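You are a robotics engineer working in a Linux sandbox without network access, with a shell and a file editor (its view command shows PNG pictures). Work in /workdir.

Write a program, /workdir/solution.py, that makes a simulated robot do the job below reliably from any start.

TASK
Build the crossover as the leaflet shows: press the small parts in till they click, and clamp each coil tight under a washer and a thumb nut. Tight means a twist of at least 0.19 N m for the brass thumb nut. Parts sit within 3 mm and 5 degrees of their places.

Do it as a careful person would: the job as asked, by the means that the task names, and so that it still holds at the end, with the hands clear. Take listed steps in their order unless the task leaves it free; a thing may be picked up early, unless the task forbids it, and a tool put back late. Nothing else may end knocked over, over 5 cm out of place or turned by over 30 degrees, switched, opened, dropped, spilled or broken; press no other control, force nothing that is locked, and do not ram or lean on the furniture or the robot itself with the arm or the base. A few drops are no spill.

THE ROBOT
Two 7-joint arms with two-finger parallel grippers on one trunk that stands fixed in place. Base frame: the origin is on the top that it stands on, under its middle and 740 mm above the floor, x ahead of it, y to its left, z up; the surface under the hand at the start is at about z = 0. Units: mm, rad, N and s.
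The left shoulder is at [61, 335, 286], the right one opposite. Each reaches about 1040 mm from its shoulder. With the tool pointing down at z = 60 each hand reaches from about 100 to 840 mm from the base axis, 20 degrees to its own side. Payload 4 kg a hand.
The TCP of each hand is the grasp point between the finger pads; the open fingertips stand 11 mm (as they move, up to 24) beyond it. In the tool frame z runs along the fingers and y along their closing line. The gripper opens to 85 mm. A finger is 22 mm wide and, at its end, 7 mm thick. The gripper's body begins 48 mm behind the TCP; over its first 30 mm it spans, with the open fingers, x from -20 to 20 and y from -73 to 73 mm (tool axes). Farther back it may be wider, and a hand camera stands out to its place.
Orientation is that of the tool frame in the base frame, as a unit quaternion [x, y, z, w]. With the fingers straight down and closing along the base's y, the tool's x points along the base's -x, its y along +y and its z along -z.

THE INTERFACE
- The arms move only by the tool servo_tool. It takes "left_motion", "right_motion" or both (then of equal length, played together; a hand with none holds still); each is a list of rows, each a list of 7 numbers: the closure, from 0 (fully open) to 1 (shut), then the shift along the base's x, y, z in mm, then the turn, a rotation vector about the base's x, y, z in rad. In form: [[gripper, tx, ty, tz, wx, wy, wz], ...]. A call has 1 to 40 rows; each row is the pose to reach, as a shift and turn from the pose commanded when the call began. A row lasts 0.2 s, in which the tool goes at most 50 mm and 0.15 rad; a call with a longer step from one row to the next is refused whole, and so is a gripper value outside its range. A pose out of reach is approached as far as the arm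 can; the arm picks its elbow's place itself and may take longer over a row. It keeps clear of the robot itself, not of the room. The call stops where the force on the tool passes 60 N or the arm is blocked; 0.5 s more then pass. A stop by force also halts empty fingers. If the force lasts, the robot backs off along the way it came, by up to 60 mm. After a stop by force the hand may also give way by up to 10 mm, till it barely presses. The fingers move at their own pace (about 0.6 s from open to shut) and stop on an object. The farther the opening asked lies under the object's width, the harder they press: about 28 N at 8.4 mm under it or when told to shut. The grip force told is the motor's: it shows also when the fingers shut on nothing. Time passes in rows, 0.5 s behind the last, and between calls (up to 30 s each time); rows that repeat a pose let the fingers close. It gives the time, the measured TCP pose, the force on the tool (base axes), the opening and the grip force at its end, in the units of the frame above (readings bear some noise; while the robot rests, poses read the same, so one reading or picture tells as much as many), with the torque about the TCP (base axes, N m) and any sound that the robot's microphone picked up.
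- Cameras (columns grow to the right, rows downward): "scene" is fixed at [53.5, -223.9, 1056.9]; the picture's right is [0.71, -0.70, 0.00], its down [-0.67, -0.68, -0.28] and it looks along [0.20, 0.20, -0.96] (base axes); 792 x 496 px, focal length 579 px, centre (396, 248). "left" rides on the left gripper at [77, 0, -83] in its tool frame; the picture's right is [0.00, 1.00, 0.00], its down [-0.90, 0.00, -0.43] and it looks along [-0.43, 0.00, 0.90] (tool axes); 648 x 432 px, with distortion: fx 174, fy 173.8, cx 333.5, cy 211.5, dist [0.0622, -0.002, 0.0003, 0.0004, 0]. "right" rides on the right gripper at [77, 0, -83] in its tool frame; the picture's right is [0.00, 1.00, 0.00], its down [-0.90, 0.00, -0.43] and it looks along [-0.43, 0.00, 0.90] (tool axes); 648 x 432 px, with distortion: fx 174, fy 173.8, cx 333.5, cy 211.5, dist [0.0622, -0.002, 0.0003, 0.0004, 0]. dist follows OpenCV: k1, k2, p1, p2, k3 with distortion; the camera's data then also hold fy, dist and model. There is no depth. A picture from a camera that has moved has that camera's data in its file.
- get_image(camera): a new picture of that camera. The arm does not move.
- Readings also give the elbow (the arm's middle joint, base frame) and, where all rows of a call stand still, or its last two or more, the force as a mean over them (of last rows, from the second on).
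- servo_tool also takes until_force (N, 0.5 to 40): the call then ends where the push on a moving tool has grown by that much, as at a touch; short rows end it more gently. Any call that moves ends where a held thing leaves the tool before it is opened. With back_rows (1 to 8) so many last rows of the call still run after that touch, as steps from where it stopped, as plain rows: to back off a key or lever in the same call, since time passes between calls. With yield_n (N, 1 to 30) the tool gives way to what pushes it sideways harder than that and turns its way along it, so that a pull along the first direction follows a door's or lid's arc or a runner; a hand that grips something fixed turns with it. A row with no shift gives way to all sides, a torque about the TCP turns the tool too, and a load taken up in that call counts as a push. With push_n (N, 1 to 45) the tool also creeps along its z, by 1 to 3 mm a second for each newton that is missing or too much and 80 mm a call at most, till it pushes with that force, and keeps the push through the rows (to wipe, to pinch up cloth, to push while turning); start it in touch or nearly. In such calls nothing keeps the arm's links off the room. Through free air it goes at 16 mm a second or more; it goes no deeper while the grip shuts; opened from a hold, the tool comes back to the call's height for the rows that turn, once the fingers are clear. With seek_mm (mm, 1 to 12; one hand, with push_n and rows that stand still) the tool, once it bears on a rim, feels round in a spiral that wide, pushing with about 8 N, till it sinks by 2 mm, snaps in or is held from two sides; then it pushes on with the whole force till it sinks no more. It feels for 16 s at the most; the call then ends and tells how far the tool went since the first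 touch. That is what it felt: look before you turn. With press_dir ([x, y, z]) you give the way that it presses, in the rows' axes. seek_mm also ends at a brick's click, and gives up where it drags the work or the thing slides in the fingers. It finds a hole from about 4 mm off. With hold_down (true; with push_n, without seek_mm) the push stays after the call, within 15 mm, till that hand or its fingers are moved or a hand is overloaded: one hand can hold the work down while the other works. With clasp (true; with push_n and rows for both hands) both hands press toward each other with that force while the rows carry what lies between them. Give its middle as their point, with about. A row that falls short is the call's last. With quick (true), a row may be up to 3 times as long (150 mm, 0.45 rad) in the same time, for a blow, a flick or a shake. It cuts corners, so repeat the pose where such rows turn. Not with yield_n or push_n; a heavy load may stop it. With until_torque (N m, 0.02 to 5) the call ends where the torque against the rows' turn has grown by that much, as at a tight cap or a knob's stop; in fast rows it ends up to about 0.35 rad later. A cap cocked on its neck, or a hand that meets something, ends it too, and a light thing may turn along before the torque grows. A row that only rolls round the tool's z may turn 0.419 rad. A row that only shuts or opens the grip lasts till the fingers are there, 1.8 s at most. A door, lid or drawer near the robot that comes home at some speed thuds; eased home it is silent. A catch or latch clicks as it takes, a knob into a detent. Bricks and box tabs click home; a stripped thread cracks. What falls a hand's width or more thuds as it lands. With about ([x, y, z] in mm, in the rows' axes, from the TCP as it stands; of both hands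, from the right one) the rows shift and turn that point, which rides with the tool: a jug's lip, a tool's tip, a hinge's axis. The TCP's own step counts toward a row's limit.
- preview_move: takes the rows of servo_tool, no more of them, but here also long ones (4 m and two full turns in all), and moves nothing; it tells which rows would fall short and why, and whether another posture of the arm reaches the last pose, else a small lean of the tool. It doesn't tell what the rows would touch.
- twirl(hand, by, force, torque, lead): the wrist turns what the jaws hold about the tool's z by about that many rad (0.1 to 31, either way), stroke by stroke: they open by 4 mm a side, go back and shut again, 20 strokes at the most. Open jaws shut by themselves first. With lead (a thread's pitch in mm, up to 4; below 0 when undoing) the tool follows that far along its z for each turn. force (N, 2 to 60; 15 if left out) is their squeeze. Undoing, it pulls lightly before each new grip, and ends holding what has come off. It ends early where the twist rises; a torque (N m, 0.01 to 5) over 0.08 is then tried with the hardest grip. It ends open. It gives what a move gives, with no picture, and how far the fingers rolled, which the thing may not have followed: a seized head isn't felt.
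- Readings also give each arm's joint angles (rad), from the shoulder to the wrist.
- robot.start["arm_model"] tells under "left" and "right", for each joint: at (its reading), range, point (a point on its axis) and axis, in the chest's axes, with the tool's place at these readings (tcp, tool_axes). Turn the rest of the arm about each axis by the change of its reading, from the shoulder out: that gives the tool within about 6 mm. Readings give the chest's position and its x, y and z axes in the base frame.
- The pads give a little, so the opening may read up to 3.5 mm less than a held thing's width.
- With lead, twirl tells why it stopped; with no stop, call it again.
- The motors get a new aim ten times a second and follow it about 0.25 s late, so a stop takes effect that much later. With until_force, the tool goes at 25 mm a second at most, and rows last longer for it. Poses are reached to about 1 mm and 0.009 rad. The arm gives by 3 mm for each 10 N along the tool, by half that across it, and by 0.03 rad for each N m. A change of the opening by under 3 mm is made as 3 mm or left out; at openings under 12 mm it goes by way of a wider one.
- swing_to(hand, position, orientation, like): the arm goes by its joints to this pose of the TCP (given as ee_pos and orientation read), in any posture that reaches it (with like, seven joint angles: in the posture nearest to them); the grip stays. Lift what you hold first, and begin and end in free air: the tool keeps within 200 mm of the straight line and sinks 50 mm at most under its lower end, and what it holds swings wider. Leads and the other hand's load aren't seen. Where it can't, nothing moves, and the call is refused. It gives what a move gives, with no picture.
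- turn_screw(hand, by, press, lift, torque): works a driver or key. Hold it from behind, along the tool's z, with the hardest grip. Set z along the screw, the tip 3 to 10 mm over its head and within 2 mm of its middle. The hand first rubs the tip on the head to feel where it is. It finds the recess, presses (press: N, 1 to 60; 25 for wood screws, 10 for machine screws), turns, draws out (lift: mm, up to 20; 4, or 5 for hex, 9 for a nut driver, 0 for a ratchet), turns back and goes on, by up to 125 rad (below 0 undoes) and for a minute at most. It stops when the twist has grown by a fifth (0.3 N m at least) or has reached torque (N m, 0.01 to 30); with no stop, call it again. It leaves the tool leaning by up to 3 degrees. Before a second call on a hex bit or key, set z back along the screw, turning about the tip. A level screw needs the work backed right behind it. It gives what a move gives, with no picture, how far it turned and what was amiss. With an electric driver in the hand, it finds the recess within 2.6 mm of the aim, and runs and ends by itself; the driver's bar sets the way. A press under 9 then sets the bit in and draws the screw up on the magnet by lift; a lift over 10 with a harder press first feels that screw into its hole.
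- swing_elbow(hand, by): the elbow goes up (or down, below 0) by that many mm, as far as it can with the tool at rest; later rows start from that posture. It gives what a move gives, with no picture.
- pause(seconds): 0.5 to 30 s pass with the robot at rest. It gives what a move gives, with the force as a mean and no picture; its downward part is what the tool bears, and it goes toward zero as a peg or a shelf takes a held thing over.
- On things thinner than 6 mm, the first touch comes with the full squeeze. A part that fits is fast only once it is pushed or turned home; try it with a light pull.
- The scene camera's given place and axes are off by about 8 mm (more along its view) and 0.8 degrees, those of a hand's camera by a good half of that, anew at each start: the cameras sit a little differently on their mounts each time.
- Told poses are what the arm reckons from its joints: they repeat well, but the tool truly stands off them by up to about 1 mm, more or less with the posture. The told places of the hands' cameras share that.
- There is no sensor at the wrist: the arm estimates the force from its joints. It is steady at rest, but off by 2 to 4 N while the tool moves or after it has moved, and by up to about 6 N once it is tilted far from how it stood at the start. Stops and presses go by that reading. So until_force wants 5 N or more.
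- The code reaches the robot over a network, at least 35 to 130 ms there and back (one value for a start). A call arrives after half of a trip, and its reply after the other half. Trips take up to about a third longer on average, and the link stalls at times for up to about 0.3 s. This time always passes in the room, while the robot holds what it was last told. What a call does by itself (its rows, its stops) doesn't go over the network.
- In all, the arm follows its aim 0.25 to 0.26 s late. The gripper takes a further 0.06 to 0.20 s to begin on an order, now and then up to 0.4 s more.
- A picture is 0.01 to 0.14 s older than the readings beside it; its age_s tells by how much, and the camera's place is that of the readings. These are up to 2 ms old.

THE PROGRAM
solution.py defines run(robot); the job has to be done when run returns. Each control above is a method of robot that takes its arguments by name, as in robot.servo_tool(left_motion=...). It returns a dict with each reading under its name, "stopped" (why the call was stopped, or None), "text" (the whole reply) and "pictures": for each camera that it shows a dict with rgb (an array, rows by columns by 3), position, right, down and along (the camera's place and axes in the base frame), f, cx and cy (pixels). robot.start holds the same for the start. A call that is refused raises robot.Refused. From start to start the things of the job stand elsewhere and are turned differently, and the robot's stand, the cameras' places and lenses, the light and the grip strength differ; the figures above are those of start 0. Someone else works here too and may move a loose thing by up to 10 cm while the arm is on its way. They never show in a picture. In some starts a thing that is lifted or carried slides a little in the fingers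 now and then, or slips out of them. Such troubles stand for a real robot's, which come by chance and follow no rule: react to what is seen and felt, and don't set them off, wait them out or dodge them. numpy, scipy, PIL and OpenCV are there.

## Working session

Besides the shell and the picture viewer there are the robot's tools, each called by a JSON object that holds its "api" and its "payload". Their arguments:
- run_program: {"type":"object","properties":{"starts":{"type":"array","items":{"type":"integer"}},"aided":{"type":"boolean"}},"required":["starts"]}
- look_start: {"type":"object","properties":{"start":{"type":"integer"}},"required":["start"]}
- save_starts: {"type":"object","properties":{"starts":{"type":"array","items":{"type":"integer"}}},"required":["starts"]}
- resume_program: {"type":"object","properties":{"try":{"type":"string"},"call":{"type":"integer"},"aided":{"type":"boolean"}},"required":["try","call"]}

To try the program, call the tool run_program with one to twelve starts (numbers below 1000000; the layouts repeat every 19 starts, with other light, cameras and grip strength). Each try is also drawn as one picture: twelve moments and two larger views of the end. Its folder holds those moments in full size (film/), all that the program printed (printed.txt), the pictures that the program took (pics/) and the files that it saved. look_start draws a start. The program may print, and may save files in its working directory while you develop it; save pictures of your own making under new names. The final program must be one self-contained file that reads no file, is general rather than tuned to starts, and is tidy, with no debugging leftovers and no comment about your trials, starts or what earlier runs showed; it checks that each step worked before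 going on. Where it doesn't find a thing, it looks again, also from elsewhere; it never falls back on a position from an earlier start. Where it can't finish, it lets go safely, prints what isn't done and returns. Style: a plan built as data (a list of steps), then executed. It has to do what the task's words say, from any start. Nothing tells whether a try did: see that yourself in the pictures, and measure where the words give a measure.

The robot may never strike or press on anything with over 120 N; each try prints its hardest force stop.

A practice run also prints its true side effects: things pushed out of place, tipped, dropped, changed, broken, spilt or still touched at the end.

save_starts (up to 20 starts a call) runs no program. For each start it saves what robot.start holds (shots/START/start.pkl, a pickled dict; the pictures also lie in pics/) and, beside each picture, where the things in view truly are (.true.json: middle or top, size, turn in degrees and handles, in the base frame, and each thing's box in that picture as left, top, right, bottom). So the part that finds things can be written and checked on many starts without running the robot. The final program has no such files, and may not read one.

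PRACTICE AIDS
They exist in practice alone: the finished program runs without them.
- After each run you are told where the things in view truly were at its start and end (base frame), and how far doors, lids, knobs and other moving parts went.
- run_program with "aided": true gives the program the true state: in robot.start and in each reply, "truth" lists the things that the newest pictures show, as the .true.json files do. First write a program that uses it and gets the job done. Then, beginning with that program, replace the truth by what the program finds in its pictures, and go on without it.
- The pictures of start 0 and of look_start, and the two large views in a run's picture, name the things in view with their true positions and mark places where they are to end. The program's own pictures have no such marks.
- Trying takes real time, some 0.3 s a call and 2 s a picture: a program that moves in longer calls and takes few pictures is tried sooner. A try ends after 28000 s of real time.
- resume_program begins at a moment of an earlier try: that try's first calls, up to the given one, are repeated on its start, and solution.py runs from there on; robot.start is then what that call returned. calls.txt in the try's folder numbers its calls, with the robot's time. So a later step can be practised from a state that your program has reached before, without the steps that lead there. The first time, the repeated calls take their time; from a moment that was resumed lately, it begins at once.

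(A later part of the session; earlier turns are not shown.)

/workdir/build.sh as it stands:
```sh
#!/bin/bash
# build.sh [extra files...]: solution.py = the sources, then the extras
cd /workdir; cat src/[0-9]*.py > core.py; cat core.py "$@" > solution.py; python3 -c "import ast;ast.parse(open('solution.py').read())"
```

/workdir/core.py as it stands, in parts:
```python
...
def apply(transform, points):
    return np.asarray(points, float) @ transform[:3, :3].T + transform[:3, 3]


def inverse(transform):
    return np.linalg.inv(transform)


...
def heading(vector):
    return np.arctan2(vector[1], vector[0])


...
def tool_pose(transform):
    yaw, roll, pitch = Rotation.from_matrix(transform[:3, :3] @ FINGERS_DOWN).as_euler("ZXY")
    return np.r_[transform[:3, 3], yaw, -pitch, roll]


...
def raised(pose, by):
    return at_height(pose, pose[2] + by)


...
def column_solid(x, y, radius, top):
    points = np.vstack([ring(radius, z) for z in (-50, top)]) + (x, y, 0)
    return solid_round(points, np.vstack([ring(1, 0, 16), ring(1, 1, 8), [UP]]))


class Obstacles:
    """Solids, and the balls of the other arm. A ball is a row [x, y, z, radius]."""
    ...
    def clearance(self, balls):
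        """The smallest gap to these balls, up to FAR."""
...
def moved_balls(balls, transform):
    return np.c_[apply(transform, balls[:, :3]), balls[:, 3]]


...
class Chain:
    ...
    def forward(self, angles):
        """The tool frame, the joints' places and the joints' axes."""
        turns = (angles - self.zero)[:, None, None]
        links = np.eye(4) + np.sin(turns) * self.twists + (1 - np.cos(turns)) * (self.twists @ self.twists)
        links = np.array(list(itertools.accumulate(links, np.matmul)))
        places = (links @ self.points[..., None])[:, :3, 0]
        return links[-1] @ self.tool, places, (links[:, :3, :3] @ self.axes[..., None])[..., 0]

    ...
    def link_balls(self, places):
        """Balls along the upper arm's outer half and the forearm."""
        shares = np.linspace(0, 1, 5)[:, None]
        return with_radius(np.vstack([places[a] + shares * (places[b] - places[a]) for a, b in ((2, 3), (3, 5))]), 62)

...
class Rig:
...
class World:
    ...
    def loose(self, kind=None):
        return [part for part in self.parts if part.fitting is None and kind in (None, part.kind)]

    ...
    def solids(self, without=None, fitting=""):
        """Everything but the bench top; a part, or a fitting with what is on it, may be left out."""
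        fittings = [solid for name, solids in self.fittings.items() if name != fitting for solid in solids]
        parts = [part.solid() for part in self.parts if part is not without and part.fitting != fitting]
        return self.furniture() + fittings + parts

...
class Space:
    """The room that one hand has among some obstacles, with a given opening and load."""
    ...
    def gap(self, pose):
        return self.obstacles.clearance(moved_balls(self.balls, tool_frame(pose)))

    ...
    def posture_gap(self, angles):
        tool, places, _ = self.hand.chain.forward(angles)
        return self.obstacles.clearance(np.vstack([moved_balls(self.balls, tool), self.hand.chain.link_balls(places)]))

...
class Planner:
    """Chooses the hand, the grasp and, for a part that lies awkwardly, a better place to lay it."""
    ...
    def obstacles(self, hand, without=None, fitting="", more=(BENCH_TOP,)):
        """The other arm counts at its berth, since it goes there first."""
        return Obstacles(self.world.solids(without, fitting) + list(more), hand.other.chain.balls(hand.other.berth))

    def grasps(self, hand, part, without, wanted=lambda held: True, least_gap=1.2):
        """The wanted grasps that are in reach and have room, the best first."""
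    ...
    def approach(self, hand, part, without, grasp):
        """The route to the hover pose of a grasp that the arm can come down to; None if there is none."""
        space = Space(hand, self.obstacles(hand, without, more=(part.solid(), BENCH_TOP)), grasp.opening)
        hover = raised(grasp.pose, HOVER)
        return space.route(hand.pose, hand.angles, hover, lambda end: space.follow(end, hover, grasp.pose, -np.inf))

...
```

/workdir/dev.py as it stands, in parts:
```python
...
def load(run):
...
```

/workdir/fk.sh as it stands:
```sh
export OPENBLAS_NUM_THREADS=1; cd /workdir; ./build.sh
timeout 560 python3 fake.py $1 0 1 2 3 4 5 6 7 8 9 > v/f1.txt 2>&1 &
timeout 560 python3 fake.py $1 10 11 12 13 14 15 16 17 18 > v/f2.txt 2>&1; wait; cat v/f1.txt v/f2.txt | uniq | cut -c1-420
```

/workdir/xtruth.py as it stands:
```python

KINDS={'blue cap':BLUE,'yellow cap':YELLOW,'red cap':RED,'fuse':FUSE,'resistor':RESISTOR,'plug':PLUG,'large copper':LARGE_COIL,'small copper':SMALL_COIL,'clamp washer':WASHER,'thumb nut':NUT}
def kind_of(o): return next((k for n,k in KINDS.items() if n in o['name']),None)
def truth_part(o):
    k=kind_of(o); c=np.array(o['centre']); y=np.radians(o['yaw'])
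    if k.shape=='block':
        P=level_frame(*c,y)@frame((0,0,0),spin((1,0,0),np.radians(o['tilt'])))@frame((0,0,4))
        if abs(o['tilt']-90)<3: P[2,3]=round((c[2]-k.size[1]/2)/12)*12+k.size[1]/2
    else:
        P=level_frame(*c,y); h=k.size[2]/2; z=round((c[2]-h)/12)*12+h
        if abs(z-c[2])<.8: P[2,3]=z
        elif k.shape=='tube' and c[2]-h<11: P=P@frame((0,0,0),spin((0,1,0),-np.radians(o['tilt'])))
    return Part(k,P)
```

```bash
cd /workdir && cat src/70_build*
```

```text
# ---------------------------------------------------------------- building

CLEAR, HIGH = 105, 335  # heights of a hand: over the work, and over everything on the bench
BERTHS = [(0.9, HIGH), (0.5, HIGH), (0.1, 520), (-0.2, 520)]  # where an idle hand waits: outward angle and height
UNSEEN_BENCH = box_solid(-2000, 2000, -2000, 2000, 280)
ATTEMPTS, TROUBLES, TWIRLS = 14, 6, 7  # the most for one step
# Calibration poses over the board, and the places that each hand surveys: for the left hand, in the board's frame.
BOARD_VIEWS = [(0, 35, 105, 0, 0), (0, 10, 95, 0, 0.35), (-15, 0, 100, 0.8, -0.3), (0, 0, 130, 1.2, 0),
               (20, 0, 100, 1.57, 0), (0, -25, 100, 2.6, -0.1)]
SURVEY_POINTS = [(-60, -230), (-260, -200), (-280, -10), (-290, 170), (-100, 50)]
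BOARD_POINTS = [(0, -60), (-90, -60), (-90, 50), (0, 50)]
OUTER_POINTS = [(-110, -400), (-330, -380), (-450, -180), (-460, 50), (-440, 240)]
SEARCH_ROUNDS = [(195, 0, BOARD_POINTS), (220, 0.8, SURVEY_POINTS), (260, 0, OUTER_POINTS), (300, -0.8, SURVEY_POINTS)]

# How each shape is felt into its fitting: the shifts to try along the hand's x and y, the pushes at each, and how far
# over its seat they aim.
Feel = namedtuple("Feel", "shifts forces aim")
FEELS = {"tube": Feel([(0, 0), (1.4, 0), (-1.4, 0), (0, 1.3), (0, -1.3), (2.8, 0), (-2.8, 0)], (10, 10), 2),
         "block": Feel([(0, 0), (0, -1.5), (0, 1.5), (1.5, 0), (-1.5, 0), *itertools.product((1.3, -1.3), repeat=2),
                        (2.8, 0), (-2.8, 0)], (10, 20), -8),
         "disc": Feel([(0, 0), (2, 0), (-2, 0), (0, 2), (0, -2)], (10, 10), -1)}


class Builder:
    def __init__(self, robot):
        self.rig = Rig(robot)
        self.world = self.planner = None

    # ---- getting about

    def space(self, hand, opening):
        solids = self.world.solids(hand.part) if self.world else ROBOT_SOLIDS + [UNSEEN_BENCH]
        obstacles = Obstacles(solids + [BENCH_TOP], hand.other.chain.balls(hand.other.angles))
        return Space(hand, obstacles, opening, hand.part and hand.part.kind, hand.held)

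    def travel(self, hand, goals, margin=10):
        """Goes to the first of these poses to which there is a free way; tells whether there was one."""
        space = self.space(hand, hand.opening)
        for goal in goals:
            route = space.gap(goal) > margin and space.route(hand.pose, hand.angles, goal)
            if route:
                with contextlib.suppress(Shortfall):
                    hand.drive(route)
                    return True
        return False

    def choose_berth(self, hand):
        space = Space(hand, Obstacles(self.world.solids()), FULL_OPENING)
        berths = [hand.chain.upright([-angle, 0, 0, 0, 0, 0, 0], radius, height)
                  for (angle, height), radius in itertools.product(BERTHS, (400, 330, 270))]
        hand.berth = max(berths, key=lambda berth: min(space.posture_gap(berth), 30))

    def park(self, hand):
        if not hand.parked:
            goal = tool_pose(hand.chain.forward(hand.berth)[0])
            route = self.space(hand, hand.opening).route(
                hand.pose, hand.angles, goal, endings=[(goal, hand.berth, hand.berth)], escapes=escapes(hand.pose))
            if route is None:
                raise Trouble(f"the {hand.name} hand has no way out of the other's way")
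            hand.drive(route)

    def look_over(self, hand, point, height=250, turn=0.0):
        """A picture from straight over a point; None if this hand can't get there."""
        self.park(hand.other)
        poses = []
        for up, yaw in itertools.product((0, 30, 90), (0, 0.8, -0.8, 1.6, -1.6, 2.4, -2.4, np.pi)):
            pose = np.array([0, 0, 0, hand.pose[3] + turn + yaw, -0.1, 0])
            pose[:3] = np.r_[point[:2], height + up] - apply(tool_frame(pose), CAMERA_MOUNT[:3, 3])
            poses.append(pose)
        if not self.travel(hand, poses, margin=30):
            return None
        if hand.opening < FULL_OPENING - 5:
            hand.set_opening(FULL_OPENING)
        return hand.look()

    # ---- finding things

    def find_bench(self):
        """Looks for the board from high up; till the room is known, the hands only go straight inward."""
        for hand in self.rig.hands:
            hand.aim_opening(FULL_OPENING)
            hand.go(at_height(hand.pose, HIGH))
        views = []
        for x, y, tilt in ((330, 150, -0.1), (360, 130, -0.4), (350, 260, -0.3)):
            for hand in sorted(self.rig.hands, key=lambda hand: hand.side * hand.pose[1]):
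                space = self.space(hand, hand.opening)
                for yaw in (0, 0.4, -0.4, 0.8, -0.8):
                    pose = np.array([x, y * hand.side, HIGH, yaw * hand.side, tilt, 0])
                    angles = space.follow(hand.angles, hand.pose, pose, 10)
                    if angles is not None and space.arm_gap(angles) > 10:
                        hand.go(pose)
                        break
                views.append((hand, hand.look()))
            board = find_board([view for _, view in views])
            if board is not None:
                self.world = World(board)
                self.planner = Planner(self.rig, self.world)
                for hand in self.rig.hands:
                    self.choose_berth(hand)
                return views
        raise Trouble("the board is nowhere to be seen")

    def calibrate_hand(self, hand):
        self.park(hand.other)
        board, views = self.world.board, []
        for up in (0, 25, 50):
            for x, y, z, yaw, tilt in BOARD_VIEWS:
                pose = np.r_[apply(board, (x * hand.side, y, z + up)), heading(board[:3, 1]) + yaw * hand.side, tilt, 0]
                if self.travel(hand, [pose, raised(pose, 40)]):
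                    views.append(hand.look())
            fit = calibrate(views, board) if len(views) >= 4 else None
            if fit:
                hand.mount, hand.board = fit
                return views
        raise Trouble(f"the {hand.name} camera doesn't make out the board's print")

    def survey(self, hand, height=250, turn=0.0, points=SURVEY_POINTS):
        views = [self.look_over(hand, apply(self.world.board, (x * hand.side, y, 0)), height, turn * hand.side)
                 for x, y in points]
        return [view for view in views if view]

    def measure_bench(self):
        """Finds the board, calibrates both cameras on it, and finds the leaflet."""
        overviews = self.find_bench()
        views = []
        for hand in self.rig.hands:
            own = self.calibrate_hand(hand)
            hand.bench = bench_colour(own, hand.board)
            for view in own + [view for taker, view in overviews if taker is hand]:
                view.mount, view.bench = hand.mount, hand.bench
                views.append(view)
        self.world = self.planner.world = World(self.rig.hands[0].board)
        leaflet = find_leaflet(self.world, views)
        if leaflet is not None:
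            self.world.leaflet, self.world.leaflet_half = leaflet, LEAFLET_HALF + 6

    def find_parts(self):
        left, right = self.rig.hands
        update_parts(self.world, self.survey(right) + self.survey(left))
        if self.world.missing():
            update_parts(self.world, self.survey(left, 200, 0.8) + self.survey(right, 200, 0.8))

    def look_round(self, point):
        """Close pictures of a point from above and from all sides, as far as one hand can take them."""
        best = []
        for hand in self.planner.hands_for(point):
            if len(best) < 3:
                views = [self.look_over(hand, point + shift, 195) for shift in (0, *ring(70, 0, 4))]
                best = max(best, [view for view in views if view], key=len)
        return best

    def searches(self, points):
        """Sets of pictures: round these points, and then ever farther over the bench."""
        for point in points:
            yield self.look_round(point)
        for search_round in SEARCH_ROUNDS:
            for hand in self.rig.hands:
                yield self.survey(hand, *search_round)

    def inspections(self, kind, points):
        """Sightings from close by of whatever may be a missing part of this kind."""
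        visited = []
        for views in filter(None, self.searches(points)):
            update_parts(self.world, views, skip=kind.colour)
            for point in leads(self.world, views, kind):
                if all(np.linalg.norm((point - other)[:2]) > 15 for other in visited):
                    visited.append(point)
                    near = len(views) > 2 and np.linalg.norm((point - views[0].eye)[:2]) < 25
                    yield fit_fallen(self.world, views if near else self.look_round(point) or views, kind, point)

    def search(self, kind):
        """Makes sure of where the parts of a kind are. Weak sightings only count once all has been searched."""
        lost, weak = [part for part in self.world.loose(kind) if part.doubted], []
        self.world.parts = [part for part in self.world.parts if part not in lost]
        for seen in self.inspections(kind, [part.middle for part in lost]) if kind in self.world.missing() else ():
            if seen.score > SURE:
                self.world.parts.append(seen.part)
            elif seen.score > LEAD:
                weak.append(seen)
            if kind not in self.world.missing():
                return
        self.world.parts += best_reading(weak, [kind] * self.world.missing()[kind])
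        if not self.world.loose(kind):
            raise Trouble(f"no {kind.name} is to be seen")

    # ---- taking and laying down

    def pick(self, move):
        """Takes the part; tells False if it no longer lies as the move was planned."""
        hand, part, grasp = move.hand, move.part, move.grasp
        self.park(hand.other)
        hand.drive(move.route, grasp.opening)
        update_parts(self.world, [hand.look()])
        if part.doubted or part not in self.world.parts:
            return False
        pose = facing_like(tool_pose(part.place @ inverse(grasp.held)), grasp.pose)
        obstacles = self.planner.obstacles(hand, part, more=())
        if (np.abs((pose - grasp.pose) / (8, 8, 3, 0.15, 0.1, 0.1)).max() > 1
                or grasp_gap(hand, obstacles, pose, grasp.width, grasp.opening) < min(0.5, grasp.gap - 0.7)):
            return False
        part.doubted = True
        hand.go(raised(pose, HOVER - 8))
        if hand.feel_to(pose) and hand.feel_to(pose) and hand.pose[2] > pose[2] + 2:
            raise Trouble(f"the fingers met something on the way down to the {part.kind.name}")
        without_pins = max(side for side in part.kind.size if side <= grasp.width)
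        if not hand.grips(grasp.width, without_pins):
            hand.set_opening(grasp.opening)
            raise Trouble(f"the fingers didn't get the {part.kind.name} squarely")
        hand.part, hand.held = part, centred(inverse(hand.tool) @ part.place, grasp.held)
        hand.origin = hand.tool @ hand.held
        hand.rise()
        return True

    def carry(self, hand, goals, hover, fitting=""):
        """Brings the held part over one of the goals and tells which; None if none can be had."""
        found = self.planner.delivery(hand, hand.part, hand.held, hand.opening, hand.pose, hand.angles,
                                      goals, hover, fitting)
        if found is None:
            return None
        hand.drive(found[1])
        return found[0]

    def let_go(self, hand):
        part = hand.give_up_part()
        hand.set_opening(hand.opening + 9)
        return part

    def lay_down(self, hand, planned=None):
        """Lays the held part on the bench, or else back as it was found. Only a plain, planned move leaves no doubt."""
        part = hand.part
        places = self.planner.free_places(part, hand.pose, lying_turn(part.kind)) + [hand.origin]
        for place in places if planned is None else [planned] + places:
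            goal = self.carry(hand, resting_poses(place, part.kind, hand.held, hand.opening), HOVER)
            if goal is not None:
                hand.feel_to(raised(goal, -0.5), force=8)
                self.let_go(hand)
                plain = not part.awkward and place is planned and np.allclose(place[2, :3], lying_turn(part.kind)[2])
                part.place, part.awkward, part.doubted = place, False, not plain
                hand.rise()
                return
        raise Failure(f"there is no room to lay the {part.kind.name} down")

    # ---- the leaflet's actions; each begins with the part in the hand

    def over_seat(self, hand, step):
        """Holds the part over its seat and checks how it sits in the fingers; gives the tool's pose at the seat."""
        hover = seat_hover(step)
        goal = self.carry(hand, seat_poses(step, hand.board, hand.held), hover, step.fitting)
        if goal is None:
            raise Trouble(f"there is no way to bring the {step.kind.name} to {step.fitting}")
        seat = tool_frame(goal) @ hand.held
        hand.held = measure_carried(hand.look(), step.kind, hand.held)
        goal = tool_pose(seat @ inverse(hand.held))
        hand.go(raised(goal, hover - 3))
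        return goal

    def feel_in(self, hand, step):
        """Lowers the part into its fitting, a little aside if it bears on a rim; gives the tool's pose at the seat."""
        seat, feel = self.over_seat(hand, step), FEELS[step.kind.shape]
        self.rig.clicked = False
        for shift in feel.shifts:
            goal = np.r_[apply(level_frame(*seat[:3], seat[3]), (*shift, 0)), seat[3:]]
            if any(shift):
                hand.go(at_height(goal, hand.pose[2] + 2.5))
            for force in feel.forces:
                if self.rig.clicked or not hand.feel_to(raised(goal, feel.aim), force, step=2.5):
                    break
                goal[:2] = hand.pose[:2]
                if hand.pose[2] < goal[2] + feel.aim + 2.5:
                    break
            height = hand.pose[2] - goal[2]
            if self.rig.clicked or -4 < height < step.kind.entry:
                return goal
            if height < 0:
                break
        raise Trouble(f"the {step.kind.name} doesn't find its way in")

    def fingertips_click(self, hand, top):
        """Presses on a point with the shut fingertips; tells whether the part under them clicked."""
        pose = np.r_[top + UP * fingertip(0), hand.pose[3], 0, 0]
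        hand.aim_opening(0)
        hand.go(raised(pose, 24))
        hand.go(raised(pose, 11))
        for force in (24, 36):
            hand.feel_to(raised(pose, -0.5 * force - 2), force, step=1.5)
            if self.rig.clicked:
                return True
        hand.go(raised(pose, 24))
        return self.rig.clicked

    def press_in(self, hand, step):
        """Sets the part in its clip or socket and presses on its top till it clicks; else takes it back."""
        goal = self.feel_in(hand, step)
        grip, width = hand.pose, hand.opening
        part = self.let_go(hand)
        if self.rig.clicked:
            return
        hand.rise(step.kind.size[2] + 14)
        if self.fingertips_click(hand, apply(tool_frame(goal) @ hand.held, UP * step.kind.size[2] / 2)):
            return
        hand.aim_opening(width + 9)
        hand.go(raised(grip, HOVER))
        hand.feel_to(grip)
        if hand.grips(width):
            hand.part = part
        else:
            hand.set_opening(width + 9)
        raise Trouble(f"the {step.kind.name} doesn't click in")

    def slide_on(self, hand, step):
        self.feel_in(hand, step)
        self.let_go(hand)

    def is_tight(self, hand):
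        """Twists on with the hardest grip. On a tight nut the pads ride over its facets, which spreads them."""
        if not hand.grips(NUT.size[0]):
            return False
        openings = [hand.opening]
        for _ in range(9):
            hand.servo([tool_pose(hand.aim) - (0, 0, 0, 0.06, 0, 0)] * 2)
            openings.append(hand.opening)
        hand.set_opening(NUT.size[0] + 10)
        return np.ptp(openings) > 0.45

    def screw_on(self, hand, step):
        """Sets the nut on its stud and twirls it down till it is tight."""
        lowest = self.feel_in(hand, step)[2]
        (x, y, _), z = self.let_go(hand).middle, hand.pose[2]
        for _ in range(TWIRLS):
            hand.go(np.array([x, y, max(z, lowest), hand.pose[3], 0, 0]))
            reply = hand.call("twirl", hand=hand.name, by=31, force=15, torque=NUT_TORQUE, lead=THREAD_PITCH)
            hand.aim_opening(NUT.size[0] + 10)
            z -= THREAD_PITCH * abs(reply.get("fingers rolled", 0)) / (2 * np.pi)
            if hand.opening < NUT.size[0] - 4:
                raise Trouble("the thumb nut has come off its stud")
            if reply["stopped"] and z < lowest + 3 and self.is_tight(hand):
                return
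        raise Failure("the thumb nut doesn't come tight")

    # ---- a whole step

    def choose_move(self, step):
        self.search(step.kind)
        move = self.planner.choose(step)
        if move is None:
            for part in self.world.loose(step.kind):
                part.doubted = True
            for hand in self.rig.hands:
                self.park(hand)
            raise Trouble(f"there is no safe way to take the {step.kind.name}")
        return move

    def make_move(self, step, move):
        """One pick and place: to the step's seat, or to a place from where the part is better to take."""
        hand, part = move.hand, move.part
        if not self.pick(move):
            return
        if move.rest is not None:
            self.lay_down(hand, move.rest)
            return
        getattr(self, step.action)(hand, step)
        part.place, part.fitting, part.doubted = hand.board @ frame(step.seat), step.fitting, False

    def free_hands(self):
        """Lifts the hands off the work and lays down what they still hold."""
        for hand in self.rig.hands:
            if hand.pose[2] < CLEAR - 10:
                hand.rise(CLEAR - hand.pose[2])
            if hand.part:
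                self.lay_down(hand)

    def do(self, step):
        troubles, self.planner.failed = 0, []
        for hand in self.rig.hands:
            hand.barred = []
        for _ in range(ATTEMPTS):
            move = None
            try:
                self.free_hands()
                move = self.choose_move(step)
                self.make_move(step, move)
            except Trouble as trouble:
                print(f"{step.fitting}: {trouble}")
                troubles += 1
                self.planner.failed += [move] if move else []
            if any((part.kind, part.fitting) == (step.kind, step.fitting) for part in self.world.parts):
                return
            if troubles == TROUBLES:
                break
        raise Failure(f"the {step.kind.name} could not be fitted")

    def stand_clear(self):
        """Puts down whatever is still held and takes both hands away."""
        for action in (self.free_hands, self.put_down_here, *[functools.partial(self.park, h) for h in self.rig.hands]):
            try:
                action()
            except Failure as failure:
                print(failure)

    def put_down_here(self):
        for hand in self.rig.hands:
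            if hand.part:
                hand.feel_to(at_height(hand.pose, 0), force=8)
                self.let_go(hand)
                hand.rise()


def run(robot):
    builder, todo = Builder(robot), list(PLAN)
    try:
        builder.measure_bench()
        builder.find_parts()
        while todo:
            builder.do(todo[0])
            todo.pop(0)
    except Failure as failure:
        print(f"Stopped: {failure}")
    if builder.world:
        builder.stand_clear()
    for step in todo:
        print(f"Not done: {step.kind.name} at {step.fitting}")
    if not todo:
        print("The crossover is built.")
```

```bash
cd /workdir && time bash fk.sh 0
```

```text
0 0 12s sim 642 *yell *resi *term *term(r0.9)
1 0 10s sim 669 *red *resi *resi *term
2 0 9s sim 697 *red *resi *term(r1.6) *wash
3 0 111s sim 734 *red *resi *resi *fuse(r0.6) *term[47s] *term[47s] *term *thum
4 0 13s sim 592 *resi *resi *term *term
5 0 12s sim 653 none *term *term *smal *wash
6 0 12s sim 666 *resi *term *term(r-5.0) *thum
7 0 12s sim 642 *red *resi *term *term *wash *wash
8 0 26s sim 764 *red *resi *resi[10s] *term *term(r1.8)
9 0 13s sim 645 *resi *resi *term[6s] *term
10 0 13s sim 605 *blue *resi *resi *term
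11 0 15s sim 681 *resi *fuse *term(r0.8) *term none
12 0 520s sim 595 yell(r1.6) *resi *resi *term FAIL '507s' large coil [205. 391.  13.] none *wash[5s]
13 0 9s sim 729 *red *resi *resi *fuse *term *term
real	9m20.101s
user	13m5.610s
sys	0m0.767s
```

```bash
cd /workdir && cat fake.py && cat build.sh && diff -r src src_bak6
```

```text
"""Kinematic stand-in for the robot, to try the planner on all layouts."""
import os,sys,time,io,contextlib,pickle,numpy as np,core
from core import *
with contextlib.redirect_stdout(io.StringIO()):
    from t5 import things,bpose
np.set_printoptions(suppress=True,linewidth=160,precision=2)
exec(open('/workdir/xtruth.py').read())
class Fake:
    class Refused(Exception): pass
    def __init__(s,n):
        s.start=pickle.load(open(f'shots/{n}/start.pkl','rb')); s.r={k:v for k,v in s.start.items() if k!='pictures'}
        s.ch={h:Chain(s.start,h) for h in('left','right')}; s.q={h:np.array(s.start[h+'_joint angles']) for h in s.ch}; s.t=0; s.calls=0; s.pics=0
        s.T={h:frame(s.r[h+'_ee_pos'],Rotation.from_quat(s.r[h+'_orientation']).as_matrix()) for h in s.ch}; s.width=None
    def out(s,h,**k):
        s.r=dict(s.r,stopped=None,heard='snap'); s.r.update(k); s.calls+=1
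        s.r[h+'_ee_pos']=s.T[h][:3,3].tolist(); s.r[h+'_orientation']=Rotation.from_matrix(s.T[h][:3,:3]).as_quat().tolist(); s.r[h+'_joint angles']=s.q[h].tolist(); return s.r
    def servo_tool(s,left_motion=None,right_motion=None,**k):
        h='left' if left_motion else 'right'; rows=left_motion or right_motion; T0=s.T[h].copy(); assert len(rows)<=40
        c=s.ch[h]; lo,hi=c.low,c.high; c.allows=lambda q:(q>lo).all() and (q<hi).all()
        for r in rows:
            T=frame(T0[:3,3]+r[1:4],cv2.Rodrigues(np.array(r[4:]))[0]@T0[:3,:3])
            assert np.linalg.norm(T[:3,3]-s.T[h][:3,3])<=50 and np.linalg.norm(turn_between(T[:3,:3],s.T[h][:3,:3]))<=.15
            q=c.reach(s.q[h],T)
            if q is None: print('   UNREACHABLE',h,tool_pose(T),s.q[h]); break
            s.q[h],s.T[h]=q,T; s.t+=.2
        c.low,c.high=lo,hi; s.t+=.5
        w=85*(1-rows[-1][0])
        if w>1: s.width=None
        s.r[h+'_grip_width']=s.width if w<1 and s.width else w
        return s.out(h)
    def swing_to(s,hand,position,orientation,like):
        s.t+=.7+np.abs(np.array(like)-s.q[hand]).max()/.345
        s.q[hand]=np.array(like); s.T[hand]=frame(position,Rotation.from_quat(orientation).as_matrix())
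        assert np.linalg.norm(s.ch[hand].forward(s.q[hand])[0][:3,3]-position)<3
        return s.out(hand)
    def twirl(s,hand,**k): return s.out(hand,stopped='twist',**{'fingers rolled':99})
def trial(n,seed=0):
    rng=np.random.default_rng(seed*100+n); rob=Fake(n); bp=bpose(n); B=level_frame(bp[0],bp[1],0,bp[2]); TH=things(n)
    def look(h): rob.pics+=1; return type('V',(),{})()
    core.Hand.look=look; core.find_board=lambda v:B; core.calibrate=lambda v,b:(CAMERA_MOUNT,B); core.bench_colour=lambda v,b:None
    lf=[o for o in TH if o['name']=='leaflet' and abs(apply(inverse(B),o['centre'])[0])<200]
    core.find_leaflet=lambda w,v: level_frame(*lf[0]['centre'][:2],0,np.radians(lf[0]['yaw'])) if lf else B@frame((0,240,0))
    parts=[truth_part(o) for o in TH if kind_of(o)]
    def upd(w,v,skip=None):
        for p in w.parts: p.doubted=False
        if not w.parts:
            w.parts=parts
            for p in parts if seed else []:
                for _ in range(50):
                    q=p.middle+rng.uniform(20,100)*level(rng.uniform(0,6.28)); P=frame((q[0],q[1],np.abs(lying_turn(p.kind)[2])@p.kind.size/2),spin(UP,rng.uniform(0,6.28))@lying_turn(p.kind))
                    pts=apply(P,outer_points(p.kind)); hs=set(w.support(pts)); l=apply(inverse(B),q)
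                    if len(hs)>1 or hs=={12} and l[0]<150: continue
                    P[2,3]+=hs.pop(); pts=with_radius(apply(P,part_balls(p.kind)[:,:3]),0); pts[:,2]=np.maximum(pts[:,2],P[2,3])
                    others=Obstacles(w.solids(p)); 
                    if others.clearance(pts)>(CLR if P[2,3]-min(p.kind.size)/2<6 else 4) and q[0]>60 and -500<l[0]<430 and l[1]>-400: p.place=P; break
    core.update_parts=upd; core.Builder.search=lambda s,k:[setattr(p,"doubted",False) for p in s.world.parts]; core.measure_carried=lambda v,k,h:h; core.Builder.is_tight=lambda s,h:True
    b=Builder(rob); t0=time.time(); b.measure_bench(); b.find_parts(); notes=[]
    ch=b.planner.choose; last=[0]
    def choose(step):
        t=time.time(); m=ch(step)
        if m is None:
            pickle.dump((b.rig.readings,b.world,step,[{k:v for k,v in vars(h).items() if k!='rig'} for h in b.rig.hands]),open(f'v/fail_{n}_{seed}_{step.kind.name[:4]}.pkl','wb')); raise KeyError(f'{time.time()-t:.0f}s')
        last[0]=m.grasp.width
        if m.rest is not None or m.grasp.rank<2.5 or time.time()-t>5:
            notes.append(f"{'' if m.rest is None else '*'}{step.kind.name.split()[0][:4]}"+(f"(r{m.grasp.rank:.1f})" if m.grasp.rank<2.5 else '')+(f'[{time.time()-t:.0f}s]' if time.time()-t>5 else ''))
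        return m
    b.planner.choose=choose
    def seto(h,o):
        if o==0: rob.width=last[0]
        SO(h,o)
    core.Hand.set_opening=seto
    for step in PLAN:
        if not b.world.loose(step.kind): notes.append('none'); continue
        try: b.do(step)
        except (Failure,KeyError) as t:
            p=b.world.loose(step.kind)[0]; notes.append(f'FAIL {t} {step.kind.name} {p.middle}'); b.world.parts.remove(p); b.world.parts.append(q:=Part(p.kind,B@frame(step.seat))); q.fitting=step.fitting
    b.stand_clear()
    print(n,seed,f'{time.time()-t0:.0f}s sim {rob.t:.0f}',' '.join(notes),flush=True)
SO=core.Hand.set_opening; CLR=float(os.environ.get('CLR',8))
if __name__=='__main__':
    for seed in sys.argv[1].split(','):
        for n in sys.argv[2:]:
            try: trial(int(n),int(seed))
            except Failure as e: print(n,'CRASH',e)
#!/bin/bash
# build.sh [extra files...]: solution.py = the sources, then the extras
cd /workdir; cat src/[0-9]*.py > core.py; cat core.py "$@" > solution.py; python3 -c "import ast;ast.parse(open('solution.py').read())"
diff -r src/00_head.py src_bak6/00_head.py
6d5
< import contextlib
diff -r src/10_job.py src_bak6/10_job.py
61c61
< WORK_AREA = (-540, 590, -425, 345)
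---
> WORK_AREA = (-540, 590, -520, 345)
diff -r src/20_geom.py src_bak6/20_geom.py
94,97d93
< def alike(pose, other):
<     return all(np.abs(facing_like(other, pose) - pose) < (18, 18, 18, 0.2, 0.1, 1))
< 
< 
diff -r src/30_arm.py src_bak6/30_arm.py
6c6
< # The trunk, and the shoulders with the berth that the robot itself gives them.
---
> SHOULDERS = [column_solid(60, 330, 48, 340), column_solid(60, -330, 48, 340)]
8c8
<                 column_solid(60, 330, 59, 380), column_solid(60, -330, 59, 380)]
---
>                 *SHOULDERS]
diff -r src/50_hand.py src_bak6/50_hand.py
19,22d18
< class Shortfall(Trouble):
<     """The arm didn't get to a pose, and has come back."""
< 
< 
39d34
<         self.barred = []     # the poses that it didn't get to in this step
105d99
<         start = self.pose
113,116c107
<             self.barred.append(pose)
<             for poses in self.rows_to(start, step):
<                 self.check(self.servo(poses))
<             raise Shortfall(f"the {self.name} hand fell short")
---
>             raise Trouble(f"the {self.name} hand fell short")
142,148c133,135
<         try:
<             for angles in route.postures[:-1]:
<                 self.swing(angles)
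<             self.swing(route.postures[-1], tool_frame(route.above))
<         except Shortfall:
<             self.barred.append(route.goal)
<             raise
---
>         for angles in route.postures[:-1]:
>             self.swing(angles)
>         self.swing(route.postures[-1], tool_frame(route.above))
diff -r src/57_parts.py src_bak6/57_parts.py
242,243c242,243
<     def in_the_open(place):
<         return hidden.clearance(with_radius([place[:3, 3]], 0)) > 2 and not world.on_board(place[:3, 3])
---
>     def in_the_open(part):
>         return hidden.clearance(with_radius([part.middle], 0)) > 2 and not world.on_board(part.middle)
256,257c256,257
<         seen = in_the_open(part.place) and sight(views, part, hidden)
<         if seen and seen[0] > SEEN and in_the_open(seen[1]):
---
>         seen = in_the_open(part) and sight(views, part, hidden)
>         if seen and seen[0] > SEEN:
diff -r src/58_fallen.py src_bak6/58_fallen.py
5c5
< LEAD, SURE = 0.5, 0.7  # the scores that are worth a close look, and that end a search
---
> LEAD, SURE = 0.5, 0.85  # the scores that are worth a close look, and that end a search
diff -r src/60_plan.py src_bak6/60_plan.py
40c40
<             if angles is None or self.gap(pose) < margin or any(alike(pose, other) for other in self.hand.barred):
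---
>             if angles is None or self.gap(pose) < margin:
197,200c197,203
<     def doubts(self, hand, pose):
<         """What speaks against a grasp: a long turn, and like ones that failed."""
<         failed = sum(move.hand is hand and alike(move.grasp.pose, pose) for move in self.failed)
<         return 0.1 * abs(wrap(pose[3] - hand.pose[3])) + 1.5 * failed
---
>     def doubts(self, hand, pose, opening):
>         """What speaks against a grasp: a long turn, a shoulder that the robot may shun, and like ones that failed."""
>         cramped = Space(hand, Obstacles(SHOULDERS), opening).gap(pose) < 13
>         near = (20, 20, 20, 0.2, 0.1, 1)
>         failed = sum(move.hand is hand and all(np.abs(facing_like(move.grasp.pose, pose) - pose) < near)
>                      for move in self.failed)
>         return 0.1 * abs(wrap(pose[3] - hand.pose[3])) + 3 * cramped + 1.5 * failed
220c223
<                     rank = min(gap, 5, 3 * gap) - cost - 0.25 * abs(aside) - self.doubts(hand, pose)
---
>                     rank = min(gap, 5, 3 * gap) - cost - 0.25 * abs(aside) - self.doubts(hand, pose, width + play)
diff -r src/70_build.py src_bak6/70_build.py
19,20c19
<          "block": Feel([(0, 0), (0, -1.5), (0, 1.5), (1.5, 0), (-1.5, 0), *itertools.product((1.3, -1.3), repeat=2),
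<                         (2.8, 0), (-2.8, 0)], (10, 20), -8),
---
>          "block": Feel([(0, 0), (0, -1.5), (0, 1.5), (1.8, 0), (-1.8, 0)], (10, 20), -8),
42,44c41,42
<                 with contextlib.suppress(Shortfall):
<                     hand.drive(route)
<                     return True
---
>                 hand.drive(route)
>                 return True
374,375d371
<         for hand in self.rig.hands:
<             hand.barred = []
```

```bash
cd /workdir && ls v/fail* -lt | head -5; cat t70.py | head -60; ls runs | tail -5; ls runs/037* | head -20
```

```text
-rw-r--r-- 1 agent agent 46958 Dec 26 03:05 v/fail_12_0_larg.pkl
-rw-r--r-- 1 agent agent 46939 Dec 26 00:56 v/fail_12_2_wash.pkl
-rw-r--r-- 1 agent agent 36381 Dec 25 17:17 v/fail_12_8_larg.pkl
-rw-r--r-- 1 agent agent 36381 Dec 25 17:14 v/fail_12_5_larg.pkl
-rw-r--r-- 1 agent agent 36380 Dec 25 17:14 v/fail_12_4_wash.pkl
from dev import *
import re
from collections import defaultdict
D=pickle.load(open(sys.argv[1],'rb')); balls=hand_balls(48); n=len(balls)
nf=(n-3-1-5-4-4-3)
names=['finger']*nf+['palm']*3+['body']+['wrist']*5+['back']*4+['cam']*4+['plug']*3
R=defaultdict(list); why=Counter(); free=defaultdict(list)
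for which,line,t in D:
    O=Obstacles(ROBOT_SOLIDS[:3] if which==0 else [ROBOT_SOLIDS[which]])
    m=re.search(r'\(row (\d+): ([^;]*);',t)
    def near(p):
        B=moved_balls(balls,tool_frame(p)); g=[O.clearance(b[None]) for b in B]; i=int(np.argmin(g)); return round(g[i]),names[i],round(B[i,2])
    if not m: g,nm,z=near(line[-1]); free[which,nm].append(g); continue
    k=int(m[1])-3; why[which,m[2],k<=0]+=1
    if k<=0 or 'meet' not in m[2]: continue
    g,nm,z=near(line[k]); R[which,nm].append((g,z))
for k in sorted(why): print(k,why[k])
for k in sorted(R): print(k,len(R[k]),sorted(g for g,z in R[k]) if len(R[k])<25 else np.percentile([g for g,z in R[k]],[0,10,50,90,100]), 'worst',sorted(R[k])[-3:])
for k in sorted(free): print('free to',k,len(free[k]),np.percentile(free[k],[0,50,100]))
037_start109
037_start110
037_start111
038_start106
039_start106
runs/037_start100:
calls.txt
film
film.png
pics
printed.txt
solution.py

runs/037_start101:
calls.txt
film
film.png
pics
printed.txt
solution.py

runs/037_start102:
calls.txt
film
film.png
```

```bash
cd /workdir && cat > t71.py <<'E'
from dev import *
import core,time
rd,world,step,hs=pickle.load(open(sys.argv[1],'rb'))
class R: start=rd; Refused=Exception
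rig=Rig(R); 
for h,d in zip(rig.hands,hs): vars(h).update(d)
pl=Planner(rig,world); part=world.loose(step.kind)[0]
print(part.middle, apply(inverse(world.board),part.middle), world.board[:3,3], heading(world.board[:3,0]))
for r,top in((48,340),(54,340),(56,340),(59,340),(59,380)):
    world.fixed[3:5]=[column_solid(60,330,r,top),column_solid(60,-330,r,top)]
    for h in rig.hands:
        t=time.time(); gs=pl.grasps(h,part,part)
        print(r,top,h.name,len(gs),f'{time.time()-t:.1f}s')
        for g in gs[:6]:
            t=time.time(); ro=pl.approach(h,part,part,g)
            sh=Space(h,Obstacles([column_solid(60,330,48,340)]),g.opening)
            print('   ',g.pose,f'gap {g.gap:.1f} rank {g.rank:.1f} old shoulder gap {sh.gap(g.pose):.1f} {sh.gap(raised(g.pose,36)):.1f}',bool(ro),f'{time.time()-t:.1f}s')
E
./build.sh; timeout 500 python3 t71.py v/fail_12_0_larg.pkl
```

```text
[205. 391.  13.] [-311.21  231.22   13.  ] [261.56   7.44   0.  ] -0.7853981633974483
48 340 left 2 0.3s
    [196.99 399.01  28.53  -3.93  -1.04   0.  ] gap 7.0 rank 3.8 old shoulder gap 28.9 28.9 False 0.0s
    [196.99 399.01  33.53  -3.93  -1.04   0.  ] gap 7.0 rank 1.8 old shoulder gap 28.9 28.9 False 0.0s
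48 340 right 48 0.5s
    [205.   388.29  31.21   1.57   0.3   -0.  ] gap 7.0 rank 4.6 old shoulder gap 32.2 32.2 True 0.1s
    [203.96 388.49  31.21   1.18   0.3   -0.  ] gap 7.0 rank 4.6 old shoulder gap 12.6 12.6 False 0.0s
    [203.96 388.49  31.21  -1.96  -0.3    0.  ] gap 7.0 rank 4.5 old shoulder gap 13.6 13.6 False 0.0s
    [205.   388.29  31.21  -1.57  -0.3    0.  ] gap 7.0 rank 4.5 old shoulder gap 32.2 32.2 True 0.1s
    [206.04 388.49  31.21  -1.18  -0.3    0.  ] gap 7.0 rank 4.4 old shoulder gap 40.3 40.3 False 2.0s
    [205.   385.24  31.59   1.57   0.6   -0.  ] gap 7.0 rank 4.3 old shoulder gap 27.5 27.5 False 2.4s
54 340 left 2 0.3s
    [196.99 399.01  28.53  -3.93  -1.04   0.  ] gap 7.0 rank 3.8 old shoulder gap 28.9 28.9 False 0.0s
    [196.99 399.01  33.53  -3.93  -1.04   0.  ] gap 7.0 rank 1.8 old shoulder gap 28.9 28.9 False 0.0s
54 340 right 42 0.5s
    [205.   388.29  31.21   1.57   0.3   -0.  ] gap 7.0 rank 4.6 old shoulder gap 32.2 32.2 False 2.1s
    [203.96 388.49  31.21   1.18   0.3   -0.  ] gap 6.6 rank 4.6 old shoulder gap 12.6 12.6 False 0.0s
    [203.96 388.49  31.21  -1.96  -0.3    0.  ] gap 7.0 rank 4.5 old shoulder gap 13.6 13.6 False 0.0s
    [205.   388.29  31.21  -1.57  -0.3    0.  ] gap 7.0 rank 4.5 old shoulder gap 32.2 32.2 False 2.0s
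    [206.04 388.49  31.21  -1.18  -0.3    0.  ] gap 7.0 rank 4.4 old shoulder gap 40.3 40.3 False 2.1s
    [205.   385.24  31.59   1.57   0.6   -0.  ] gap 7.0 rank 4.3 old shoulder gap 27.5 27.5 False 2.2s
56 340 left 2 0.3s
    [196.99 399.01  28.53  -3.93  -1.04   0.  ] gap 7.0 rank 3.8 old shoulder gap 28.9 28.9 False 0.0s
    [196.99 399.01  33.53  -3.93  -1.04   0.  ] gap 7.0 rank 1.8 old shoulder gap 28.9 28.9 False 0.0s
56 340 right 42 0.5s
    [205.   388.29  31.21   1.57   0.3   -0.  ] gap 7.0 rank 4.6 old shoulder gap 32.2 32.2 False 2.1s
    [203.96 388.49  31.21  -1.96  -0.3    0.  ] gap 5.6 rank 4.5 old shoulder gap 13.6 13.6 False 0.0s
    [205.   388.29  31.21  -1.57  -0.3    0.  ] gap 7.0 rank 4.5 old shoulder gap 32.2 32.2 False 1.9s
    [206.04 388.49  31.21  -1.18  -0.3    0.  ] gap 7.0 rank 4.4 old shoulder gap 40.3 40.3 False 2.0s
    [205.   385.24  31.59   1.57   0.6   -0.  ] gap 7.0 rank 4.3 old shoulder gap 27.5 27.5 False 2.0s
    [202.8  385.68  31.59   1.18   0.6   -0.  ] gap 5.6 rank 4.3 old shoulder gap 13.6 13.6 False 0.0s
59 340 left 2 0.3s
    [196.99 399.01  28.53  -3.93  -1.04   0.  ] gap 7.0 rank 3.8 old shoulder gap 28.9 28.9 False 0.0s
    [196.99 399.01  33.53  -3.93  -1.04   0.  ] gap 7.0 rank 1.8 old shoulder gap 28.9 28.9 False 0.0s
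59 340 right 70 0.6s
    [205.   388.29  31.21   1.57   0.3   -0.  ] gap 7.0 rank 4.6 old shoulder gap 32.2 32.2 False 2.1s
    [205.   388.29  31.21  -1.57  -0.3    0.  ] gap 7.0 rank 4.5 old shoulder gap 32.2 32.2 False 2.0s
    [206.04 388.49  31.21  -1.18  -0.3    0.  ] gap 7.0 rank 4.4 old shoulder gap 40.3 40.3 False 2.1s
    [205.   385.24  31.59   1.57   0.6   -0.  ] gap 7.0 rank 4.3 old shoulder gap 27.5 27.5 False 2.1s
    [205.   385.24  31.59  -1.57  -0.6    0.  ] gap 7.0 rank 4.2 old shoulder gap 27.5 27.5 False 2.0s
    [205.   386.43  31.02   1.57   0.75  -0.  ] gap 5.0 rank 3.2 old shoulder gap 28.0 28.0 False 3.9s
59 380 left 2 0.3s
    [196.99 399.01  28.53  -3.93  -1.04   0.  ] gap 7.0 rank 3.8 old shoulder gap 28.9 28.9 False 0.0s
    [196.99 399.01  33.53  -3.93  -1.04   0.  ] gap 7.0 rank 1.8 old shoulder gap 28.9 28.9 False 0.0s
59 380 right 70 0.5s
    [205.   388.29  31.21   1.57   0.3   -0.  ] gap 7.0 rank 4.6 old shoulder gap 32.2 32.2 False 2.0s
    [205.   388.29  31.21  -1.57  -0.3    0.  ] gap 7.0 rank 4.5 old shoulder gap 32.2 32.2 False 1.9s
    [206.04 388.49  31.21  -1.18  -0.3    0.  ] gap 7.0 rank 4.4 old shoulder gap 40.3 40.3 False 2.0s
    [205.   385.24  31.59   1.57   0.6   -0.  ] gap 7.0 rank 4.3 old shoulder gap 27.5 27.5 False 2.0s
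    [205.   385.24  31.59  -1.57  -0.6    0.  ] gap 7.0 rank 4.2 old shoulder gap 27.5 27.5 False 2.0s
    [205.   386.43  31.02   1.57   0.75  -0.  ] gap 5.0 rank 3.2 old shoulder gap 28.0 28.0 False 4.1s
```

```bash
cd /workdir && cat >> t71.py <<'E'
E
cat > t72.py <<'E'
from dev import *
import core,time
rd,world,step,hs=pickle.load(open(sys.argv[1],'rb'))
class R: start=rd; Refused=Exception
rig=Rig(R); 
for h,d in zip(rig.hands,hs): vars(h).update(d)
pl=Planner(rig,world); part=world.loose(step.kind)[0]
world.fixed[3:5]=[column_solid(60,330,48,340),column_solid(60,-330,48,340)]
h=rig.hands[1]; g=pl.grasps(h,part,part)[0]; ro=pl.approach(h,part,part,g)
print(h.pose,h.angles); print(ro)
S=world.solids(); sp=Space(h,pl.obstacles(h,part),g.opening)
P=[h.angles]+ro.postures
for a,b in zip(P,P[1:]):
    for q in np.linspace(a,b,25):
        tool,places,_=h.chain.forward(q); hb=moved_balls(sp.balls,tool); lb=h.chain.link_balls(places)
        gh=[Obstacles([s]).clearance(hb) for s in S]; gl=[Obstacles([s]).clearance(lb) for s in S]
        print(tool_pose(tool),'hand',np.argmin(gh),round(min(gh)),'links',np.argmin(gl),round(min(gl)),'all',round(sp.posture_gap(q)))
    print()
E
timeout 500 python3 t72.py v/fail_12_0_larg.pkl
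```

```text
[ 310.03 -642.6   334.28    2.24   -0.      0.  ] [-0.9   0.22  0.    1.52  0.    1.4   0.  ]
Route(rise=array([ 310.03, -642.6 ,  334.28,    2.24,   -0.  ,    0.  ]), postures=[array([-0.9 , -0.02,  0.  ,  1.78,  0.  ,  1.39,  0.  ]), array([ 1.34, -0.02,  0.  ,  1.78,  0.  ,  1.39, -2.87]), array([ 1.34,  1.01,  0.  ,  0.98, -0.09,  0.87, -2.87])], above=array([205.  , 388.29,  90.85,   1.57,   0.3 ,  -0.  ]), goal=array([205.  , 388.29,  67.21,   1.57,   0.3 ,  -0.  ]), arrival=array([ 1.34,  1.03, -0.  ,  1.  , -0.09,  0.82, -2.86]))
[ 310.03 -642.6   334.28    2.24   -0.      0.  ] hand 0 60 links 0 60 all 60
[ 307.48 -639.38  334.95    2.24   -0.      0.  ] hand 0 60 links 0 60 all 60
[ 304.93 -636.16  335.59    2.24   -0.      0.  ] hand 0 60 links 0 60 all 60
[ 302.37 -632.94  336.18    2.24   -0.      0.  ] hand 0 60 links 0 60 all 60
[ 299.8  -629.71  336.74    2.24   -0.      0.  ] hand 0 60 links 0 60 all 60
[ 297.24 -626.47  337.25    2.24   -0.      0.  ] hand 0 60 links 0 60 all 60
[ 294.66 -623.23  337.73    2.24   -0.      0.  ] hand 0 60 links 0 60 all 60
[ 292.09 -619.98  338.16    2.24   -0.      0.  ] hand 0 60 links 0 60 all 60
[ 289.51 -616.73  338.55    2.24   -0.      0.  ] hand 0 60 links 0 60 all 60
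[ 286.92 -613.47  338.9     2.24   -0.      0.  ] hand 0 60 links 0 60 all 60
[ 284.33 -610.21  339.21    2.24   -0.      0.  ] hand 0 60 links 0 60 all 60
[ 281.74 -606.95  339.48    2.24   -0.      0.  ] hand 0 60 links 0 60 all 60
[ 279.15 -603.68  339.71    2.24   -0.      0.  ] hand 0 60 links 0 60 all 60
[ 276.55 -600.41  339.9     2.24   -0.      0.  ] hand 0 60 links 0 60 all 60
[ 273.96 -597.13  340.05    2.24   -0.      0.  ] hand 0 60 links 0 60 all 60
[ 271.36 -593.85  340.16    2.24   -0.      0.  ] hand 0 60 links 0 60 all 60
[ 268.75 -590.57  340.22    2.24   -0.      0.  ] hand 0 60 links 0 60 all 60
[ 266.15 -587.29  340.25    2.24   -0.      0.  ] hand 0 60 links 0 60 all 60
[ 263.54 -584.01  340.23    2.24   -0.      0.  ] hand 0 60 links 0 60 all 60
[ 260.94 -580.72  340.17    2.24   -0.      0.  ] hand 0 60 links 0 60 all 60
[ 258.33 -577.44  340.07    2.24   -0.      0.  ] hand 0 60 links 0 60 all 60
[ 255.72 -574.15  339.94    2.24   -0.      0.  ] hand 0 60 links 0 60 all 60
[ 253.12 -570.87  339.75    2.24   -0.      0.  ] hand 0 60 links 0 60 all 60
[ 250.51 -567.58  339.53    2.24   -0.      0.  ] hand 0 60 links 0 60 all 60
[ 247.9  -564.29  339.27    2.24   -0.      0.  ] hand 0 60 links 0 60 all 60

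[ 247.9  -564.29  339.27    2.24   -0.      0.  ] hand 0 60 links 0 60 all 60
[ 268.97 -545.74  339.27    2.22   -0.      0.  ] hand 0 60 links 0 60 all 60
[ 288.22 -525.29  339.27    2.19   -0.      0.  ] hand 0 60 links 0 60 all 60
[ 305.47 -503.14  339.27    2.16   -0.     -0.  ] hand 0 60 links 0 60 all 60
[ 320.58 -479.48  339.27    2.14   -0.     -0.  ] hand 0 60 links 0 60 all 60
[ 333.42 -454.51  339.27    2.11   -0.     -0.  ] hand 0 60 links 0 60 all 60
[ 343.87 -428.45  339.27    2.09   -0.     -0.  ] hand 0 60 links 0 60 all 60
[ 351.84 -401.53  339.27    2.06   -0.     -0.  ] hand 0 60 links 0 60 all 60
[ 357.26 -373.98  339.27    2.03   -0.     -0.  ] hand 0 60 links 0 60 all 60
[ 360.09 -346.05  339.27    2.01   -0.     -0.  ] hand 0 60 links 0 60 all 60
[ 360.3  -317.98  339.27    1.98   -0.     -0.  ] hand 0 60 links 0 60 all 60
[ 357.89 -290.01  339.27    1.96   -0.     -0.  ] hand 0 60 links 0 60 all 60
[ 352.87 -262.38  339.27    1.93   -0.     -0.  ] hand 0 60 links 0 60 all 60
[ 345.3  -235.34  339.27    1.9    -0.     -0.  ] hand 0 60 links 0 60 all 60
[ 335.24 -209.13  339.27    1.88   -0.     -0.  ] hand 0 60 links 0 60 all 60
[ 322.78 -183.98  339.27    1.85   -0.     -0.  ] hand 0 60 links 0 60 all 60
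[ 308.02 -160.09  339.27    1.83    0.     -0.  ] hand 0 60 links 0 60 all 60
[ 291.1  -137.69  339.27    1.8     0.     -0.  ] hand 0 60 links 0 60 all 60
[ 272.15 -116.96  339.27    1.77    0.     -0.  ] hand 0 60 links 0 60 all 60
[251.36 -98.1  339.27   1.75   0.    -0.  ] hand 0 60 links 0 60 all 60
[228.9  -81.25 339.27   1.72   0.    -0.  ] hand 0 60 links 0 60 all 60
[204.96 -66.58 339.27   1.7    0.    -0.  ] hand 0 60 links 0 60 all 60
[179.76 -54.21 339.27   1.67   0.    -0.  ] hand 0 60 links 0 60 all 60
[153.51 -44.24 339.27   1.64   0.    -0.  ] hand 0 60 links 0 60 all 60
[126.45 -36.76 339.27   1.62   0.    -0.  ] hand 0 60 links 0 60 all 60

[126.45 -36.76 339.27   1.62   0.    -0.  ] hand 0 60 links 0 60 all 60
[130.15 -15.88 336.37   1.62   0.01   0.  ] hand 0 60 links 0 60 all 60
[133.85   4.95 332.77   1.62   0.03   0.  ] hand 0 60 links 0 60 all 60
[137.54  25.71 328.45   1.61   0.04   0.  ] hand 0 60 links 0 60 all 60
[141.23  46.36 323.42   1.61   0.05   0.  ] hand 0 60 links 0 60 all 60
[144.89  66.86 317.68   1.61   0.06   0.  ] hand 0 60 links 0 60 all 60
[148.54  87.19 311.25   1.61   0.08   0.  ] hand 0 60 links 0 60 all 60
[152.15 107.31 304.12   1.61   0.09   0.  ] hand 0 60 links 0 60 all 60
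[155.73 127.19 296.31   1.61   0.1    0.  ] hand 0 60 links 0 60 all 60
[159.26 146.8  287.83   1.61   0.11   0.  ] hand 0 60 links 0 60 all 60
[162.75 166.11 278.68   1.61   0.13   0.  ] hand 0 60 links 0 60 all 60
[166.19 185.09 268.89   1.6    0.14   0.  ] hand 0 60 links 0 60 all 60
[169.57 203.71 258.46   1.6    0.15   0.  ] hand 0 60 links 0 60 all 55
[172.89 221.93 247.4    1.6    0.16   0.  ] hand 0 60 links 0 60 all 46
[176.14 239.74 235.74   1.6    0.18   0.  ] hand 3 50 links 0 60 all 39
[179.31 257.1  223.49   1.6    0.19   0.  ] hand 3 40 links 0 60 all 34
[182.41 273.98 210.68   1.59   0.2    0.  ] hand 3 30 links 0 60 all 29
[185.42 290.37 197.31   1.59   0.21   0.  ] hand 3 22 links 0 60 all 22
[188.35 306.23 183.41   1.59   0.23   0.  ] hand 3 19 links 0 60 all 19
[191.18 321.53 169.     1.59   0.24   0.  ] hand 3 16 links 0 60 all 16
[193.92 336.26 154.11   1.58   0.25   0.  ] hand 3 17 links 0 60 all 17
[196.56 350.4  138.76   1.58   0.26   0.  ] hand 3 19 links 0 60 all 19
[199.09 363.91 122.97   1.58   0.28   0.  ] hand 18 19 links 0 60 all 19
[201.51 376.79 106.77   1.57   0.29   0.  ] hand 18 22 links 3 49 all 22
[203.83 389.    90.18   1.57   0.3   -0.  ] hand 18 28 links 3 38 all 28
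```

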